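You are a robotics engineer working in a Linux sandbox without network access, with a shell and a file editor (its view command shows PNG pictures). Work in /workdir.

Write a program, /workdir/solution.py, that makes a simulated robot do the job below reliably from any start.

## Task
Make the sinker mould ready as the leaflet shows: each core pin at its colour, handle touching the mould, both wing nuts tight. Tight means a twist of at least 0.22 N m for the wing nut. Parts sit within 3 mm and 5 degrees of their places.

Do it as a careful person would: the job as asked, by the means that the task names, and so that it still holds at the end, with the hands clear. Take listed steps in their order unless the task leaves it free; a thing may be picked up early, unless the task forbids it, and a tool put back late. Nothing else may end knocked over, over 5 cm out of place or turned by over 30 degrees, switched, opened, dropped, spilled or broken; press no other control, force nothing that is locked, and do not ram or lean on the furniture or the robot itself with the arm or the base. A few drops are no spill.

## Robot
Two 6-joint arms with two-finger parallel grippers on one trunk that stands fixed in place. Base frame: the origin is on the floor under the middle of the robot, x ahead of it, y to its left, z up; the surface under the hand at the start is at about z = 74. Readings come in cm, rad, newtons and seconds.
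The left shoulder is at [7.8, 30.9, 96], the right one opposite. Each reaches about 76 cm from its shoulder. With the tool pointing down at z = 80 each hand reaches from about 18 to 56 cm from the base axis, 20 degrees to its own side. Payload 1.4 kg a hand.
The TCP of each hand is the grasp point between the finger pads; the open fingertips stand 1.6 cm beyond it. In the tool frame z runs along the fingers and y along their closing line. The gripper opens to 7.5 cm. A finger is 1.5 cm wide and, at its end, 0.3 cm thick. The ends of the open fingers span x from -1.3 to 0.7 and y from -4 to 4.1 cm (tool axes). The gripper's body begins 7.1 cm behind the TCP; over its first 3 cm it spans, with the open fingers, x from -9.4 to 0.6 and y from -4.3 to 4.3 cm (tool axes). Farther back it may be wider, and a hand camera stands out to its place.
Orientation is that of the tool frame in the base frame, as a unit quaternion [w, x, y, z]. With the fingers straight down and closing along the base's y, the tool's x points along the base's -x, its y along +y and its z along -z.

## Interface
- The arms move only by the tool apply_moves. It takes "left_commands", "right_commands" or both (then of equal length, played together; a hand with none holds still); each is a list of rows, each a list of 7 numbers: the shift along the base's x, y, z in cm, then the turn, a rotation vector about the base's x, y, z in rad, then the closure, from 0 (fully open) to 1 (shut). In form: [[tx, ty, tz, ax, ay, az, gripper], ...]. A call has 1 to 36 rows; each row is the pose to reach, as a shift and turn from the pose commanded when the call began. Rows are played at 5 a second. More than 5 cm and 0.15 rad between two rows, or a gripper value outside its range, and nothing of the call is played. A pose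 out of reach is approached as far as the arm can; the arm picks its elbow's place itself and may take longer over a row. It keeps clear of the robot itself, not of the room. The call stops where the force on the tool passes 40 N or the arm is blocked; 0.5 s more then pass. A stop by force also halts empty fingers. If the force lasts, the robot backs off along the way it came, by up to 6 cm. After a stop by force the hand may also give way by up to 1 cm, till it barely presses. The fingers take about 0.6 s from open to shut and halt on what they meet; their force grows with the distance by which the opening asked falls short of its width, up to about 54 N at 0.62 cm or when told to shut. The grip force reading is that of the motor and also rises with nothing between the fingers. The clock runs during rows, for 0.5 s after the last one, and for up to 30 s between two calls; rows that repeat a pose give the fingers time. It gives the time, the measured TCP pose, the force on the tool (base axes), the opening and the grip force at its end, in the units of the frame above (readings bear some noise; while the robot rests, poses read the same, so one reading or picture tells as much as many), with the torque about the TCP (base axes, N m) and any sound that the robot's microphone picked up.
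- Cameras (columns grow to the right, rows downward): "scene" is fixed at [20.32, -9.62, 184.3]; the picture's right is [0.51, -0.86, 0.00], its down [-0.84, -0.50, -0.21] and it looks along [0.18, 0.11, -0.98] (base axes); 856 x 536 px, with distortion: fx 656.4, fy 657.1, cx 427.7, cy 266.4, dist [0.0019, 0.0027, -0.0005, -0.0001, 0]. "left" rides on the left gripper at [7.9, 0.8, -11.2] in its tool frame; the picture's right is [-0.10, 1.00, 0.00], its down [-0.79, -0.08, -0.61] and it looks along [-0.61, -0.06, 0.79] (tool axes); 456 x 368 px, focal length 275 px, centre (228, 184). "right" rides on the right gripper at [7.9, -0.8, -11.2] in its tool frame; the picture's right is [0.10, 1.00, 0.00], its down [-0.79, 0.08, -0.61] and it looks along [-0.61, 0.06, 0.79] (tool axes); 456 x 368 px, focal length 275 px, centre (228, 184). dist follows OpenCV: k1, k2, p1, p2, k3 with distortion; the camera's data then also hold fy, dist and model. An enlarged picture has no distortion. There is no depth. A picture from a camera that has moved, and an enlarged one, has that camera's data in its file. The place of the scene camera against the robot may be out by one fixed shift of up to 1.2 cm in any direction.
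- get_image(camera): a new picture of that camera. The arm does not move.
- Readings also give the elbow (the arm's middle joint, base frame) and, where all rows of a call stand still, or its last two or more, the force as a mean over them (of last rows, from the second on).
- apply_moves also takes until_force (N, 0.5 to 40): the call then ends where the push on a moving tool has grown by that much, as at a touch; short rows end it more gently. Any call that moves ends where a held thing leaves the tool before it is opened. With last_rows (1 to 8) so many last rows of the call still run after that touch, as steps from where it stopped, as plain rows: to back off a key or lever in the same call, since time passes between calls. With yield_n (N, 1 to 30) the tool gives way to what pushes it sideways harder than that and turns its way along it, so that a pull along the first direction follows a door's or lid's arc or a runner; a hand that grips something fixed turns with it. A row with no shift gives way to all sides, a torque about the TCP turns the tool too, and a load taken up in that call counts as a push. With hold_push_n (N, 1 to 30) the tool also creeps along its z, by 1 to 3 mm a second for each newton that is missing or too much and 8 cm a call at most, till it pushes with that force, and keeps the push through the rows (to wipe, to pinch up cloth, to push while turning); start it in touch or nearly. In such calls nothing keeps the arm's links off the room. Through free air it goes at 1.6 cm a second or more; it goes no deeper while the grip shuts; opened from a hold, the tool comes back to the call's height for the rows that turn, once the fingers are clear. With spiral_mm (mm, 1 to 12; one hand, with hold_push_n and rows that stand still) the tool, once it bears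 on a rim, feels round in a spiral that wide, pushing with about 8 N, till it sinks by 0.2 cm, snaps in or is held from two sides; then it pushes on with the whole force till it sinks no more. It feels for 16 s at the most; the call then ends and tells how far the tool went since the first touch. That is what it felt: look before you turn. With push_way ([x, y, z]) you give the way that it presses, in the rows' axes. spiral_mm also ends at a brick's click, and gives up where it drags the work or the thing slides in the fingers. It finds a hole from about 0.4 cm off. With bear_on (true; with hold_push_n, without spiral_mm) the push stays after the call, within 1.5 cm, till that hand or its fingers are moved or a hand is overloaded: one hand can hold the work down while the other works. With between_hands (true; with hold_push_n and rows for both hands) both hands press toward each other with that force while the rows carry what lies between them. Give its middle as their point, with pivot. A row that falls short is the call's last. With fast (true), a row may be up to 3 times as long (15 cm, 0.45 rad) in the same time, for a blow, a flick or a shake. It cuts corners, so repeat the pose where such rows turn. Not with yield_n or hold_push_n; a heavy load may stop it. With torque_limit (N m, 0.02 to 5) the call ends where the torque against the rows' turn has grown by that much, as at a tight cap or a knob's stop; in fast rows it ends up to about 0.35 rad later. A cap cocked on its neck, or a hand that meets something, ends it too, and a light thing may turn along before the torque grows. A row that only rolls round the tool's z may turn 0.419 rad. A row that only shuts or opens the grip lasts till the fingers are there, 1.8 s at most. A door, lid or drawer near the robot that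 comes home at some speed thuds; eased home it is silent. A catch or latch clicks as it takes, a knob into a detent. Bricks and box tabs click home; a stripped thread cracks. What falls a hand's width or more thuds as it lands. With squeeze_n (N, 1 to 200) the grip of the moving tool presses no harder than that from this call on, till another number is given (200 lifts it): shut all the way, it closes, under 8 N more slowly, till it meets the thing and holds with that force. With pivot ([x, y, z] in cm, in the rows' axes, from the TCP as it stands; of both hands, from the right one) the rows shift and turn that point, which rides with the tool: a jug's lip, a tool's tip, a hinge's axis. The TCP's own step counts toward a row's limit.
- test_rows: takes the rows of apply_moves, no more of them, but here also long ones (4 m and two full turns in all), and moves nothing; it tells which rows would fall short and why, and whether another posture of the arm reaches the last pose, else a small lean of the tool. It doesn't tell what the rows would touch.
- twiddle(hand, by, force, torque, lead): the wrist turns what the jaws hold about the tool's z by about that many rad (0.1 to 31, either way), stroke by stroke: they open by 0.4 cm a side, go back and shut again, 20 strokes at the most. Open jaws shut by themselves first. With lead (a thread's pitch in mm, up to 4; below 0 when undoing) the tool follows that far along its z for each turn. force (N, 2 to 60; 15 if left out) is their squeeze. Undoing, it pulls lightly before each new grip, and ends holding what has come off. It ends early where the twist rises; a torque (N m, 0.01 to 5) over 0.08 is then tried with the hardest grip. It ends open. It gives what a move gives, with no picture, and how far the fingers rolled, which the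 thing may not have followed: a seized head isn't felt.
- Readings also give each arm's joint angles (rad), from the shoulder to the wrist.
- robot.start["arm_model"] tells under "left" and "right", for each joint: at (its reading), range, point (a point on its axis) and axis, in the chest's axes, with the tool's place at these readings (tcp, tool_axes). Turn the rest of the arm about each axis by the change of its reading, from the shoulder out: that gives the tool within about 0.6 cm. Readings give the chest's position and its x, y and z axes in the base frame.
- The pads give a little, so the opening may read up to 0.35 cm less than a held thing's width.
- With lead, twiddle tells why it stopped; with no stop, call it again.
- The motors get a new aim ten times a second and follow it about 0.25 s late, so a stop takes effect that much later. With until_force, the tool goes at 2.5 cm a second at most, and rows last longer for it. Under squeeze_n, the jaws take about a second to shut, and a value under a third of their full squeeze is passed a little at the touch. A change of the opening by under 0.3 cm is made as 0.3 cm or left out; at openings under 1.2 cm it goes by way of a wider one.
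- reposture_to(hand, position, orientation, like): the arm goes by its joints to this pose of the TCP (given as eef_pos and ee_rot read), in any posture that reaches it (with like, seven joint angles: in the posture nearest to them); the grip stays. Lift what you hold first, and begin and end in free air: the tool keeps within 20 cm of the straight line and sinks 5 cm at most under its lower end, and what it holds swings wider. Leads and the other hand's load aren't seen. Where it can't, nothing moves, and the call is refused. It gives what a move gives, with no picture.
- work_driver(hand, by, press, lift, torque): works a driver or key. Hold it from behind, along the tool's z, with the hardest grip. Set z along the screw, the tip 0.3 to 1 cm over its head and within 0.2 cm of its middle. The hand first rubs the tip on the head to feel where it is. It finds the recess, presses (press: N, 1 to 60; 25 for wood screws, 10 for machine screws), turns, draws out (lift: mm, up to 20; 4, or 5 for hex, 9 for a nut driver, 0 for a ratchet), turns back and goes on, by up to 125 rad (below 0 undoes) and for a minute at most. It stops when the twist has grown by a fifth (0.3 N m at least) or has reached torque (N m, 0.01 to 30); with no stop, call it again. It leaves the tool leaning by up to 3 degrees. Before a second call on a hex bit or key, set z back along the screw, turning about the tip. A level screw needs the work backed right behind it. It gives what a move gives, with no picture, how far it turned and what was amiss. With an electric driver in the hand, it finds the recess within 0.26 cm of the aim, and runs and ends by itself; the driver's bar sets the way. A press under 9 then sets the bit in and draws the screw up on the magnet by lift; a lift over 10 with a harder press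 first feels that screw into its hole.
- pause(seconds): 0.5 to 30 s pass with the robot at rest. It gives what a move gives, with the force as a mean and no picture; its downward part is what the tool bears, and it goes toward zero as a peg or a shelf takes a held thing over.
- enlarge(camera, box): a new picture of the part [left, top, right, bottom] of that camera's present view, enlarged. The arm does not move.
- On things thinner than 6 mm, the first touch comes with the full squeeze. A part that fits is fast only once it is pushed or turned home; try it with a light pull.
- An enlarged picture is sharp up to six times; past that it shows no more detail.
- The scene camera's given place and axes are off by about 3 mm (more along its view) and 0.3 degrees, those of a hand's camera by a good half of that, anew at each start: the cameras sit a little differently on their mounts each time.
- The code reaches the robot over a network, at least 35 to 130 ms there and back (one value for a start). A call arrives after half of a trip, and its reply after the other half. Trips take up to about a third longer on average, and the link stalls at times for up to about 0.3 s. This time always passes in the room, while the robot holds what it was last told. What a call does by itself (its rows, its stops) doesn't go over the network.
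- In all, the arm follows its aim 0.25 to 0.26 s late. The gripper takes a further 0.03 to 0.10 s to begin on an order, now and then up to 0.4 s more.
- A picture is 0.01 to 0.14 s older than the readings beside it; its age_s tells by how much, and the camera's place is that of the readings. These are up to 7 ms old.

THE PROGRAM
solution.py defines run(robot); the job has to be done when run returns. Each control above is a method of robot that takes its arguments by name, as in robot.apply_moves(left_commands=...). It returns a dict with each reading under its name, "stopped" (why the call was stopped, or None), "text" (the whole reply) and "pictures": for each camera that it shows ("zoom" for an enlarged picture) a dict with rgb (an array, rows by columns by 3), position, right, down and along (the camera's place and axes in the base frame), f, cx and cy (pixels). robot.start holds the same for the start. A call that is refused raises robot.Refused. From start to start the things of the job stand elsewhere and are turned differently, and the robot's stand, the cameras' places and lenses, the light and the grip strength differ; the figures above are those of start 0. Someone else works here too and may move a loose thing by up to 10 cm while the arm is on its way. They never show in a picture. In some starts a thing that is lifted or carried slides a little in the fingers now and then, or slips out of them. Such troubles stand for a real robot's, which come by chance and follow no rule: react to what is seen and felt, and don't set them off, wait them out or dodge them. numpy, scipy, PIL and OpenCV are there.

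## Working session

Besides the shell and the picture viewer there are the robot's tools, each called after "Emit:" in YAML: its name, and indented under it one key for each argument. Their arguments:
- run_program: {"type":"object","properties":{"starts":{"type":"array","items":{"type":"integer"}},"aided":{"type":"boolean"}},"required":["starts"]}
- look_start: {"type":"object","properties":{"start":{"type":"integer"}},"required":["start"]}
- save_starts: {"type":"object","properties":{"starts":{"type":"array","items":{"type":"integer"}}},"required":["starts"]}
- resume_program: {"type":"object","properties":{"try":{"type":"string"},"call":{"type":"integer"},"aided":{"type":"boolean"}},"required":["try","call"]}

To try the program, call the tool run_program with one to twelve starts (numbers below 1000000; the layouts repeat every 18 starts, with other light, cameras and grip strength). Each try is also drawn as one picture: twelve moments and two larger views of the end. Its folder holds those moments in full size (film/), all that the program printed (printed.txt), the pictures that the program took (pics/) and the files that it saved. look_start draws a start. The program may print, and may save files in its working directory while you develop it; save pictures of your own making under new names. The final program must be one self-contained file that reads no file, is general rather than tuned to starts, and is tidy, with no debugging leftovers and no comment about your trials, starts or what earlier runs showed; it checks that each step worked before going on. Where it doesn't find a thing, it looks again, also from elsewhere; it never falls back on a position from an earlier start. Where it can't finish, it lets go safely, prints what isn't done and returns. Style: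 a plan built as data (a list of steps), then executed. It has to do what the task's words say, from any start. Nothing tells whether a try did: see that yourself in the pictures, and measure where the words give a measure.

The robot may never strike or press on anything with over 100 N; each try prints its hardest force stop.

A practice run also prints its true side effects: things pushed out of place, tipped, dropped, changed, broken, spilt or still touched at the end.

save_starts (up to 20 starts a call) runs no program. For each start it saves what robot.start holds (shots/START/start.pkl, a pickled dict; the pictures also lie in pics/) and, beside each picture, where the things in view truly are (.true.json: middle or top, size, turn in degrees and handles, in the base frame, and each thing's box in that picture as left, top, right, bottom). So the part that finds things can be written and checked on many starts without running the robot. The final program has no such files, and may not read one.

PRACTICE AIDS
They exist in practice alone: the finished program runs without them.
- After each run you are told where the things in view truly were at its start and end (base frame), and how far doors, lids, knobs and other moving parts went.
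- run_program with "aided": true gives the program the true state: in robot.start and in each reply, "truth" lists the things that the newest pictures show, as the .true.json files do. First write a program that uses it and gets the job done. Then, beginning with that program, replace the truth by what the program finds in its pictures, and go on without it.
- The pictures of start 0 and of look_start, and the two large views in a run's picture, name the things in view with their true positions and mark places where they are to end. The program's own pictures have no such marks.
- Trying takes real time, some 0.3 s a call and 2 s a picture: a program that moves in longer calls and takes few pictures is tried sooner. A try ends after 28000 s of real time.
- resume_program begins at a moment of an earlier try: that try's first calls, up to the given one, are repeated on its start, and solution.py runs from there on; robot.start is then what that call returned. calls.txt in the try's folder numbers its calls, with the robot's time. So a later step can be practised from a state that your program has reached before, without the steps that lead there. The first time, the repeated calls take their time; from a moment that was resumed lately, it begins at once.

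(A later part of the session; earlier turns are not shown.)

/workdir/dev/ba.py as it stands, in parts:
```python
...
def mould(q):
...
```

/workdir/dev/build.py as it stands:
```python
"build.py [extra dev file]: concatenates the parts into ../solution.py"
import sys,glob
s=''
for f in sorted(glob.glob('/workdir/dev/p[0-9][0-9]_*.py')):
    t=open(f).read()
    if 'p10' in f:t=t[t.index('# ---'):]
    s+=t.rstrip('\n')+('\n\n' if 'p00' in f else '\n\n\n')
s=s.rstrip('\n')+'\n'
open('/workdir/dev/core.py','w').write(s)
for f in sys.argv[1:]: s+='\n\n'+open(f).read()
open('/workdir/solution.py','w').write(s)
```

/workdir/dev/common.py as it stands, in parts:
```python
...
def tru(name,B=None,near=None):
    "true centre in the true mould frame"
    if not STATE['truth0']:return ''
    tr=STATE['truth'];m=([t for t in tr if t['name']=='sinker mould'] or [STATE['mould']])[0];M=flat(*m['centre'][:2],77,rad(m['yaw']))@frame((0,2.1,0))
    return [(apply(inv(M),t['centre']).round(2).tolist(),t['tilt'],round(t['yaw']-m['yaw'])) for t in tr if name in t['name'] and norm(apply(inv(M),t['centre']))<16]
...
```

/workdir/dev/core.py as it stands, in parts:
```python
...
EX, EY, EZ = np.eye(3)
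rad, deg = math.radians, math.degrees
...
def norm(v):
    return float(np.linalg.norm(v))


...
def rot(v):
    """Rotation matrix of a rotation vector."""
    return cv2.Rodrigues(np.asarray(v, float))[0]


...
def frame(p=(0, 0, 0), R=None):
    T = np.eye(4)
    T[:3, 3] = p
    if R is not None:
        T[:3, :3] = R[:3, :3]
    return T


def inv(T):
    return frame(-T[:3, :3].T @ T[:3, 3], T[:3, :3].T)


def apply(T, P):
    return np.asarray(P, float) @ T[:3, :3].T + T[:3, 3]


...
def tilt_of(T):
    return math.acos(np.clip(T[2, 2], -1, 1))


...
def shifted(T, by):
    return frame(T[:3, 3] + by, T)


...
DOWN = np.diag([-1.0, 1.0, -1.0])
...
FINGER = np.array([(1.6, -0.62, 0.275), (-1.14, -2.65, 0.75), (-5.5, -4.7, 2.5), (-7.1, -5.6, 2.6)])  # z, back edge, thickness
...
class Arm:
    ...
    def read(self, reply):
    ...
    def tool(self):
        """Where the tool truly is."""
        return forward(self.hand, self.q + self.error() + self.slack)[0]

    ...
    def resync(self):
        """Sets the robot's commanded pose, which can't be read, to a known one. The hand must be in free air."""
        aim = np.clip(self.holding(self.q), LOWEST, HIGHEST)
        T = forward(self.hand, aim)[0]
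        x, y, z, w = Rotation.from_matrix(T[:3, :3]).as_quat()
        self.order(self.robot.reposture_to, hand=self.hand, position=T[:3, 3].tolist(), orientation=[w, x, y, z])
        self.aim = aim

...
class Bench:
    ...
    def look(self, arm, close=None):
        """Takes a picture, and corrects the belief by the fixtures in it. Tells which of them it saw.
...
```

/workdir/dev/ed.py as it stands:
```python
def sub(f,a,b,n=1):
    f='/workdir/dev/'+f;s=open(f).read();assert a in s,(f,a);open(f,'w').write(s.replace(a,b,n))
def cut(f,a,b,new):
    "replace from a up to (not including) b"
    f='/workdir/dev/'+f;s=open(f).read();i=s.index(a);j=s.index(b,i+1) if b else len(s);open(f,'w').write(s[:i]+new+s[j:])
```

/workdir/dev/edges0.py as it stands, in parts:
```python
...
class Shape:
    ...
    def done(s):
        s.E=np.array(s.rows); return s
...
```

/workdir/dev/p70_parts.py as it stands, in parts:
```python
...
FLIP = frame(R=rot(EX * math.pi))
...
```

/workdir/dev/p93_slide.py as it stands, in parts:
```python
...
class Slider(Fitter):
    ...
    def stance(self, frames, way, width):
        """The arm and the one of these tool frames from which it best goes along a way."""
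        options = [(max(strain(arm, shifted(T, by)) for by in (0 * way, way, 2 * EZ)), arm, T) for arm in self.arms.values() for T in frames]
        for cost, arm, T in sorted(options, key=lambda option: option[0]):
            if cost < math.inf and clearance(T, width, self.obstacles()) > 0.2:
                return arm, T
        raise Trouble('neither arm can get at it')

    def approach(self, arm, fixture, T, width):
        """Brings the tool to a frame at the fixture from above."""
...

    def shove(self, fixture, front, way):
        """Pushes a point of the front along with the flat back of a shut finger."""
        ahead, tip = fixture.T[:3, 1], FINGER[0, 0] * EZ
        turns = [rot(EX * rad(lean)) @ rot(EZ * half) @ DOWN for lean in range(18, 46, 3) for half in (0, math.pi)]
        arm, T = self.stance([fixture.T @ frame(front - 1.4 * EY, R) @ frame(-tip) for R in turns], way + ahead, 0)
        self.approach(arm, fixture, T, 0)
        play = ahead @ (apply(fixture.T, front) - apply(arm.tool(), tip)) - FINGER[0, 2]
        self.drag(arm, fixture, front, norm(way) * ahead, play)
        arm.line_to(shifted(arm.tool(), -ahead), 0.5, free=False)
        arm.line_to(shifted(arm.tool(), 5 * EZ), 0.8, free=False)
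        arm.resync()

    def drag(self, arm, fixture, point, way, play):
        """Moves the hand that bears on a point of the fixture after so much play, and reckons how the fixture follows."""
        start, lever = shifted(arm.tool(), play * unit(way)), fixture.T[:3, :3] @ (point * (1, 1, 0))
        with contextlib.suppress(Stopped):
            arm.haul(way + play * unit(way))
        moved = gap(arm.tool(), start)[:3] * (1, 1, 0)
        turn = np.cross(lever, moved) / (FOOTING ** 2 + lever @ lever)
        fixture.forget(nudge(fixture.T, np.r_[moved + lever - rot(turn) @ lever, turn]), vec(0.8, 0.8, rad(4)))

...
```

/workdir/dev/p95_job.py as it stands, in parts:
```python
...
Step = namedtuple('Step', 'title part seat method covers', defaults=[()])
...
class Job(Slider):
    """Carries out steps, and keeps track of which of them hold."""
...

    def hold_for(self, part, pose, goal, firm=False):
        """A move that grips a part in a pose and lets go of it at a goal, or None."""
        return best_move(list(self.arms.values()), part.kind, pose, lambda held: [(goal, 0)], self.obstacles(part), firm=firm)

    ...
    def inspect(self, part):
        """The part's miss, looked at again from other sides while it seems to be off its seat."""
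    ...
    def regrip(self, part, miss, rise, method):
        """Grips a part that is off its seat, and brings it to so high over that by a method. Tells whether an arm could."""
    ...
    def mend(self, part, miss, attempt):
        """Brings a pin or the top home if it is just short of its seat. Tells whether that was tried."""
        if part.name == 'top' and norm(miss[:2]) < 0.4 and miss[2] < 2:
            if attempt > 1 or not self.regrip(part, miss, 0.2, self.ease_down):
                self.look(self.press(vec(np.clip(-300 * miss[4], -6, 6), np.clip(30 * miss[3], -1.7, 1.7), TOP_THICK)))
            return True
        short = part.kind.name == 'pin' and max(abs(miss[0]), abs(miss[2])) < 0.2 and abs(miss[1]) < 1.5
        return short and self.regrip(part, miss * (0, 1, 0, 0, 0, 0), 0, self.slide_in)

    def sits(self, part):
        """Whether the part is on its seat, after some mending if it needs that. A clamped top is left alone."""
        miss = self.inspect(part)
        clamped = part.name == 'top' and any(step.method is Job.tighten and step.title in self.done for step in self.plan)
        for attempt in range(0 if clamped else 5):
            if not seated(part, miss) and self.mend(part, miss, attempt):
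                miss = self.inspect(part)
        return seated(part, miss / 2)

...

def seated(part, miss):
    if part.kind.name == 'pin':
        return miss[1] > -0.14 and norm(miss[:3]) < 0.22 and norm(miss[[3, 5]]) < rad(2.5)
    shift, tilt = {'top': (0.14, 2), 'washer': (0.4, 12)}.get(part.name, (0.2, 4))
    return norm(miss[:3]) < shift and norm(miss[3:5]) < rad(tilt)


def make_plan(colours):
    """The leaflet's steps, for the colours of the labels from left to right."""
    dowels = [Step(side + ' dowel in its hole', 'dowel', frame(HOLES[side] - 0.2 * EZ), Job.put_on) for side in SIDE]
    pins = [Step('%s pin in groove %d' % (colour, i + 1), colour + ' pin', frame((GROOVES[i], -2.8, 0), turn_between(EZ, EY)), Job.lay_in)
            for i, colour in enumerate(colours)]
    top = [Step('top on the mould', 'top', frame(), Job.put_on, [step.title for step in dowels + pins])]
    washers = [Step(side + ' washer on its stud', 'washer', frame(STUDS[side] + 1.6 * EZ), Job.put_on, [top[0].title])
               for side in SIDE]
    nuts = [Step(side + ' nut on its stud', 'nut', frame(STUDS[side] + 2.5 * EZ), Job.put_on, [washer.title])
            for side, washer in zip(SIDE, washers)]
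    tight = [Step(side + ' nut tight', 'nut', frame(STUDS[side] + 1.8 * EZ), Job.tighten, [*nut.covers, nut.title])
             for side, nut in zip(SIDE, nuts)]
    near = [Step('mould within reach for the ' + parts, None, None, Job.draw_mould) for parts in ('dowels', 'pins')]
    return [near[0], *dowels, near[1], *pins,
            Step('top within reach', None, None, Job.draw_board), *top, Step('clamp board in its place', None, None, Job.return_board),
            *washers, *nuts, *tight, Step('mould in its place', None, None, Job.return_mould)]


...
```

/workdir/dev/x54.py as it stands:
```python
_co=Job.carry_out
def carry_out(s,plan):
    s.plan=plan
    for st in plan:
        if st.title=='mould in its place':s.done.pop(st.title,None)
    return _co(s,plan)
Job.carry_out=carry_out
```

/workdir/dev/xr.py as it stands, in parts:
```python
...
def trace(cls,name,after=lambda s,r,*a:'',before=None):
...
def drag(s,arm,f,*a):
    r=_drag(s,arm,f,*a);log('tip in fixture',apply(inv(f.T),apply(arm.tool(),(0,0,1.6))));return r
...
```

```bash
cd /workdir/dev; grep -c "regrip.*pin" ../runs/066*/log.txt; cat > e.py <<'E'
from ed import *
f='p93_slide.py'
s=open(f).read()
a=s.index("    def shove(self");b=s.index("    def drag(self")
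s=s[:a]+'''    @contextlib.contextmanager
    def finger_at(self, fixture, point, reach):
        """Sets the flat back of a shut finger before a point, ready to push it away from the robot by up to reach.

        Gives the arm and the play between finger and point, and lifts the hand clear afterwards."""
        ahead, tip = fixture.T[:3, 1], FINGER[0, 0] * EZ
        turns = [rot(EX * rad(lean)) @ rot(EZ * half) @ DOWN for lean in range(18, 46, 3) for half in (0, math.pi)]
        arm, T = self.stance([fixture.T @ frame(point - 1.4 * EY, R) @ frame(-tip) for R in turns], (reach + 1) * ahead, 0)
        self.approach(arm, fixture, T, 0)
        yield arm, ahead @ (apply(fixture.T, point) - apply(arm.tool(), tip)) - FINGER[0, 2]
        arm.line_to(shifted(arm.tool(), -ahead), 0.5, free=False)
        arm.line_to(shifted(arm.tool(), 5 * EZ), 0.8, free=False)
        arm.resync()

    def shove(self, fixture, front, way):
        """Pushes a point of the front along."""
        with self.finger_at(fixture, front, norm(way)) as (arm, play):
            self.drag(arm, fixture, front, norm(way) * fixture.T[:3, 1], play)

    def push_home(self, pin):
        """Pushes lightly on the handle of a pin in the closed mould."""
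        with self.finger_at(self.mould, pin.local[:3, 3] + (0, -3.8, -0.25), 1) as (arm, play):
            arm.line_to(shifted(arm.tool(), (play + 1.5) * self.mould.T[:3, 1]), 0.3, free=False)

'''+s[b:]
open(f,'w').write(s)
f='p95_job.py'
sub(f,'''    def hold_for(self''','''    def push_pins(self, step):
        """Sees to it that no handle has crept away from the mould."""
        for pin in self.done.values():
            if 'pin' in pin.name:
                self.push_home(pin)
        self.done[step.title] = self.mould

    def hold_for(self''')
sub(f,'''        """Brings a pin or the top home if it is just short of its seat. Tells whether that was tried."""
        if part.name == 'top' and norm(miss[:2]) < 0.4 and miss[2] < 2:
''','''        """Brings a pin or the top home if it is just short of its seat. Tells whether that was tried."""
        clamped = any(step.method is Job.tighten and step.title in self.done for step in self.plan)
        if part.name == 'top' and not clamped and norm(miss[:2]) < 0.4 and miss[2] < 2:
''')
sub(f,'''        return short and self.regrip(''','''        if short and self.mould.closed:
            self.push_home(part)
            self.look(self.active)
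            return True
        return short and self.regrip(''')
sub(f,'''needs that. A clamped top is left alone."""
        miss = self.inspect(part)
        clamped = part.name == 'top' and any(step.method is Job.tighten and step.title in self.done for step in self.plan)
        for attempt in range(0 if clamped else 5):
''','''needs that."""
        miss = self.inspect(part)
        for attempt in range(5):
''')
sub(f,'''def seated(part, miss):
''','''def seated(part, miss):
    if part.kind.name == 'pin' and part.anchor.closed:  # It can only slide along its groove.
        return abs(miss[1]) < 0.18
''')
sub(f,'''*tight, Step('mould in its place', None, None, Job.return_mould)]''','''*tight,
            Step('mould in its place', None, None, Job.return_mould), Step('handles against the mould', None, None, Job.push_pins)]''')
E
python e.py; cat >> xr.py <<'E'
trace(Job,'push_home',lambda s,r,p:f'{p.name} {s.active.hand} {sorted((t[0][0],t[0][1]) for t in tru("pin"))}')
_lt=Arm.line_to
def line_to(s,T,pace=1.2,free=True):
    _lt(s,T,pace,free)
    if sys._getframe(1).f_code.co_name=='push_home':
        B=sys._getframe(1).f_locals['self'];log('pushed to',apply(inv(B.mould.T),apply(s.tool(),(0,0,1.6))),s.force,f'lean {deg(tilt_of(s.tool()@FLIP)):.0f}')
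Arm.line_to=line_to
E
python build.py xr.py x54.py; grep -n "class Part" -A32 p70_parts.py
```

```text
../runs/066_start541/log.txt:0
../runs/066_start543/log.txt:0
../runs/066_start546/log.txt:0
../runs/066_start547/log.txt:0
../runs/066_start548/log.txt:1
../runs/066_start552/log.txt:0
../runs/066_start553/log.txt:2
../runs/066_start555/log.txt:0
../runs/066_start557/log.txt:0
../runs/066_start566/log.txt:0
../runs/066_start571/log.txt:0
../runs/066_start573/log.txt:0
68:class Part:
69-    """A loose thing. Its pose is kept against a fixture's, so that it follows corrections of that.
70-
71-    It is confirmed once a search has shown it to lie where it was thought to; a poor view of it then raises no doubt."""
72-
73-    def __init__(self, name, anchor, T, spread):
74-        self.name, self.kind, self.shape = name, KINDS[name], KINDS[name].shape
75-        self.home = self.confirmed = False
76-        self.put(anchor, T, spread)
77-
78-    def put(self, anchor, T, spread):
79-        self.anchor, self.local, self.spread = anchor, inv(anchor.T) @ T, spread
80-
81-    @property
82-    def T(self):
83-        return self.anchor.T @ self.local
84-
85-    def middle(self):
86-        return apply(self.T, self.shape.solids[0].middle)
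87-
88-
89-Sighting = namedtuple('Sighting', 'T spread quality count')
90-
91-
92-def sight(view, others, shape, T, spread, reach=0.0):
93-    """Fits a part in a view, looking for it up to reach cm to the side."""
94-    start = None
95-    if reach:
96-        pixels = reach * view.f / norm(T[:3, 3] - view.camera[:3, 3])
97-        start = slide(view, shape, T, pixels, others, max(1.0, pixels / 16))[0]
98-    fitted = fit([view], shape, T, spread, others, (10, 6, 4, 3, 3), start, 0.4 if shape.radius < 10 else 0.05)
99-    return Sighting(fitted.T, np.linalg.inv(np.linalg.inv(spread) + fitted.information), fitted.quality, fitted.count)
100-
```

Emit:
resume_program:
  try: "066_start571"
  call: 1516
  aided: true

```text
start 571: the program ran to its end; ended at 2495 s after 245 calls; force stops 0; side effects: none; picture: runs/072_start571/film.png
truly, at the start (base frame, cm): sinker mould middle [61.6, -11.3, 77.1], turned -88.0 degrees; blue core pin middle [59.8, 21.9, 76.8], turned -89.0 degrees; red core pin middle [59.7, 25.5, 76.8], turned -89.0 degrees; yellow core pin middle [59.6, 29.1, 76.8], turned -89.0 degrees; red core pin middle [60.0, 11.1, 76.8], turned -89.0 degrees; blue core pin middle [59.8, 18.3, 76.8], turned -89.0 degrees; yellow core pin middle [59.9, 14.7, 76.8], turned -89.0 degrees; brass dowel middle [68.2, 24.3, 76.6], turned 91.0 degrees; brass dowel middle [47.3, 14.0, 75.4], turned -101.0 degrees; mould top middle [65.7, -42.8, 76.9], turned -91.0 degrees; thick washer middle [56.9, -32.6, 76.1], turned 89.0 degrees; thick washer middle [56.8, -37.6, 76.1], turned 89.0 degrees; wing nut middle [48.8, -41.7, 75.0], turned -166.0 degrees; wing nut middle [52.8, -55.3, 76.2], turned -88.0 degrees; clamp board middle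 [61.2, -42.7, 75.2], turned -91.0 degrees; pin board middle [61.1, 20.1, 75.5], turned -89.0 degrees
truly, at the end (base frame, cm): sinker mould middle [60.2, -10.7, 77.1], turned -92.0 degrees; blue core pin middle [61.3, -3.3, 77.0], turned -92.0 degrees; red core pin middle [61.2, -6.3, 77.0], turned -92.0 degrees; yellow core pin middle [61.1, -9.3, 77.0], turned -92.0 degrees; red core pin middle [61.0, -12.3, 77.0], turned -92.0 degrees; blue core pin middle [60.9, -15.2, 77.0], turned -92.0 degrees; yellow core pin middle [60.8, -18.2, 77.0], turned -92.0 degrees; brass dowel middle [63.5, -20.6, 76.8], turned 31.0 degrees; brass dowel middle [64.2, -1.1, 76.8], turned -171.0 degrees; mould top middle [62.3, -10.8, 77.7], turned -92.0 degrees; thick washer middle [62.0, 0.6, 78.6], turned 122.0 degrees; thick washer middle [61.2, -22.2, 78.6], turned 102.0 degrees; wing nut middle [62.0, 0.6, 79.8], turned 175.0 degrees; wing nut middle [61.3, -22.2, 79.8], turned -29.0 degrees; clamp board middle [60.3, -42.9, 75.2], turned -87.0 degrees
calls 1761 real 178 s cpu 7
[1761 178s] The mould is ready.
```

```bash
cd /workdir/dev; grep -E "pushed|trouble|check_fix|push_home|miss.*pin|X |regrip" ../runs/072_start571/log.txt | cut -c1-170
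```

```text
[1541 18s] < check_fixtures [ 47.92 -10.82] -91.7 [([46.3, -11.8, 77.1], -93.0)] 
[1569 41s] < check_fixtures [ 50.3  -10.88] -82.6 [([48.7, -12.2, 77.1], -84.0)] 
[1594 60s] < check_fixtures [ 53.12 -10.36] -93.3 [([51.6, -11.4, 77.1], -95.0)] 
[1620 86s] < check_fixtures [ 57.07 -10.15] -78.9 [([55.6, -11.8, 77.1], -80.0)] 
[1645 109s] < check_fixtures [60.9  -9.36] -93.7 [([59.4, -10.6, 77.1], -95.0)] 
[1668 126s] < check_fixtures [61.7 -9.4] -90.7 [([60.2, -10.7, 77.1], -92.0)] 
[1673 130s] pushed to [-7.51 -6.11 -0.43] [-1.   0.6  1.9] lean 28
[1676 132s] < push_home blue pin right [(-7.43, -1.26), (-4.43, -1.25), (-1.43, -1.25), (1.57, -1.24), (4.48, -1.44), (7.48, -1.34)] 
[1681 136s] pushed to [-4.58 -6.   -0.16] [-3.4 -1.7  0.8] lean 23
[1684 138s] < push_home red pin right [(-7.43, -1.26), (-4.43, -1.25), (-1.43, -1.25), (1.57, -1.24), (4.48, -1.44), (7.48, -1.34)] 
[1690 141s] pushed to [-1.48 -5.96 -0.26] [-4.4 -2.   0. ] lean 20
[1693 143s] < push_home yellow pin right [(-7.43, -1.26), (-4.43, -1.25), (-1.43, -1.25), (1.57, -1.24), (4.48, -1.44), (7.48, -1.34)] 
[1697 146s] pushed to [ 1.61 -5.91 -0.16] [-5.9 -2.7  0.7] lean 17
[1700 147s] < push_home red pin right [(-7.43, -1.26), (-4.43, -1.25), (-1.43, -1.25), (1.57, -1.24), (4.48, -1.44), (7.48, -1.34)] 
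[1704 151s] pushed to [ 4.49 -5.94 -0.11] [-3.7 -1.1  0.8] lean 17
[1707 152s] < push_home blue pin right [(-7.43, -1.26), (-4.43, -1.25), (-1.43, -1.25), (1.57, -1.24), (4.47, -1.24), (7.48, -1.34)] 
[1713 156s] pushed to [ 7.26 -5.94 -0.21] [-1.2  0.4 -0.1] lean 17
[1716 158s] < push_home yellow pin right [(-7.43, -1.26), (-4.43, -1.25), (-1.43, -1.25), (1.57, -1.24), (4.47, -1.24), (7.47, -1.24)] 
[1718 158s] < miss blue pin None [([-7.43, -1.26, 0.0], 0, 0)] 
[1721 160s] < miss blue pin [ 0.03 -0.04 -0.04][-1.   0.4  1.1] [([-7.43, -1.26, 0.0], 0, 0)] 
[1722 160s] < miss red pin [ 0.05 -0.06 -0.04][-2.9  0.3  1.4] [([-4.43, -1.25, 0.0], 0, 0)] 
[1723 161s] < miss yellow pin [ 0.06 -0.07 -0.02][-2.8  0.5  0.7] [([-1.43, -1.25, 0.0], 0, 0)] 
[1724 161s] < miss red pin [ 0.06 -0.12  0.01][-2.8  0.3 -0.1] [([1.57, -1.24, 0.0], 0, 0)] 
[1725 161s] < miss blue pin None [([4.47, -1.24, 0.0], 43, 0)] 
[1728 163s] < miss blue pin [-0.03 -0.08  0.01][-1.3  0.4 -1.6] [([4.47, -1.24, 0.0], 43, 0)] 
[1729 164s] < miss yellow pin [-0.13 -0.07  0.02][-2.4 -0.3  0.4] [([7.47, -1.24, 0.0], 0, 0)] 
```

```bash
cd /workdir/dev; cat > e.py <<'E'
from ed import *
sub('p93_slide.py',"(play + 1.5) *","(play + 2) *")
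sub('p95_job.py','''        for pin in self.done.values():
            if 'pin' in pin.name:
                self.push_home(pin)
''','''        for pin in sorted((part for part in self.parts if part.kind.name == 'pin'), key=lambda pin: pin.local[0, 3]):
            self.push_home(pin)
''')
E
python e.py; grep -n "self.parts" p*.py | head -40; python build.py xr.py
```

```text
p80_work.py:23:        self.parts, self.active, self.holding, self.held = [], None, None, None
p80_work.py:28:        known = [f for f in self.fixtures if f.found] + [p for p in self.parts if p is not self.holding]
p80_work.py:230:        self.parts.append(Part(name, self.nearest_fixture(T[:3, 3]), T, spread))
p80_work.py:231:        return self.parts[-1]
p80_work.py:264:        known = [(LEAFLET, self.leaflet), (LABELS, self.mould.T)] + [(STRIPE, part.T) for part in self.parts if part.name == 'top']
p80_work.py:265:        known = known[:1 if look is ANY else None] + [(part.shape, part.T) for part in self.parts if part.kind.look is look]
p80_work.py:272:        others = [(part.shape, part.T) for part in self.parts] + [(MOULD if shape is TOP else LABELS, self.mould.T)]
p80_work.py:292:        points = [part.middle() for part in self.parts if part.kind.look is look]
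p80_work.py:343:        return [part for part in self.parts if part.name == name and not part.home]
p80_work.py:346:        return STOCK[name] - sum(part.name == name for part in self.parts)
p80_work.py:353:                if all(norm((point - p.middle())[:2]) > 2 for p in self.parts if p.kind.look is look):
p80_work.py:361:        self.parts.remove(part)
p80_work.py:374:            self.parts.remove(part)
p80_work.py:411:        self.parts = []
p90_hands.py:192:        if part in self.parts and not part.home:
p93_slide.py:17:        for thing in (thing for thing in (*self.fixtures, *self.parts) if thing is not fixture):
p93_slide.py:86:        for part in self.parts:
p95_job.py:39:                    if way < 6 and thing in self.parts:
p95_job.py:57:        for pin in sorted((part for part in self.parts if part.kind.name == 'pin'), key=lambda pin: pin.local[0, 3]):
p95_job.py:254:        for part in [part for part in self.parts if not part.home]:
```

```bash
cd /workdir/dev; sed -i "s/for pin in sorted((part for part in self.parts if part.kind.name == 'pin')/for pin in sorted((part for part in self.parts if part.home and part.kind.name == 'pin')/" p95_job.py; python build.py xr.py; cat S
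```

```text
#!/usr/bin/env python
"S run: one line a step, with the troubles"
import sys,glob,re
for d in sorted(glob.glob(f'/workdir/runs/{sys.argv[1]}*')):
    out=[];last=None;cnt={}
    def flush():
        if cnt:out.append('('+','.join(f'{k}{v}' for k,v in cnt.items())+')');cnt.clear()
    for l in open(d+'/log.txt'):
        m=re.match(r'\[(\d+) (\d+)s\] (.*)',l)
        if not m:
            if 'Error' in l:out.append('\n  '+l.strip())
            continue
        n,t,x=m.groups()
        x=re.sub(r'stops so far: \d+, the hardest at \d+ N( / )?','',x)
        if re.match(r'  ! \w+ *$',x):continue
        if 'out of reach' in x:cnt['oor']=cnt.get('oor',0)+1;continue
        if x.startswith('CHECKPOINT'):
            flush();w=x.split()[2:] or ["dd","dd"];out.append(f"{n}:{w[-1] if 'groove' in x else w[0][0]+w[1][0]+('T' if 'tight' in x else '')}")
        elif x.startswith('< '):
            k=x.split()[1]
            if k in('touched','set_down','press','regrip','take_hold','drag','check_fixtures','put_aside'):cnt[k[:5]]=cnt.get(k[:5],0)+1
        elif x.startswith('recognise'):cnt['rec']=cnt.get('rec',0)+1
        elif x.startswith('SURPRISE'):cnt['SURP']=cnt.get('SURP',0)+1
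        elif x.startswith('  !'):
            if 'torque' in x:cnt['tq']=cnt.get('tq',0)+1
            else:flush();out.append(f'\n  {n} {x[4:110]}\n  ')
        elif not x.startswith(('  ','>','X ')):flush();out.append(f'\n  {n} {x[:140]}\n  ')
    flush();print('==',d.split('/')[-1],f'{n} calls {t}s\n  '+re.sub(r'\n\s*\n','\n',' '.join(out)).rstrip()[:2200])
```

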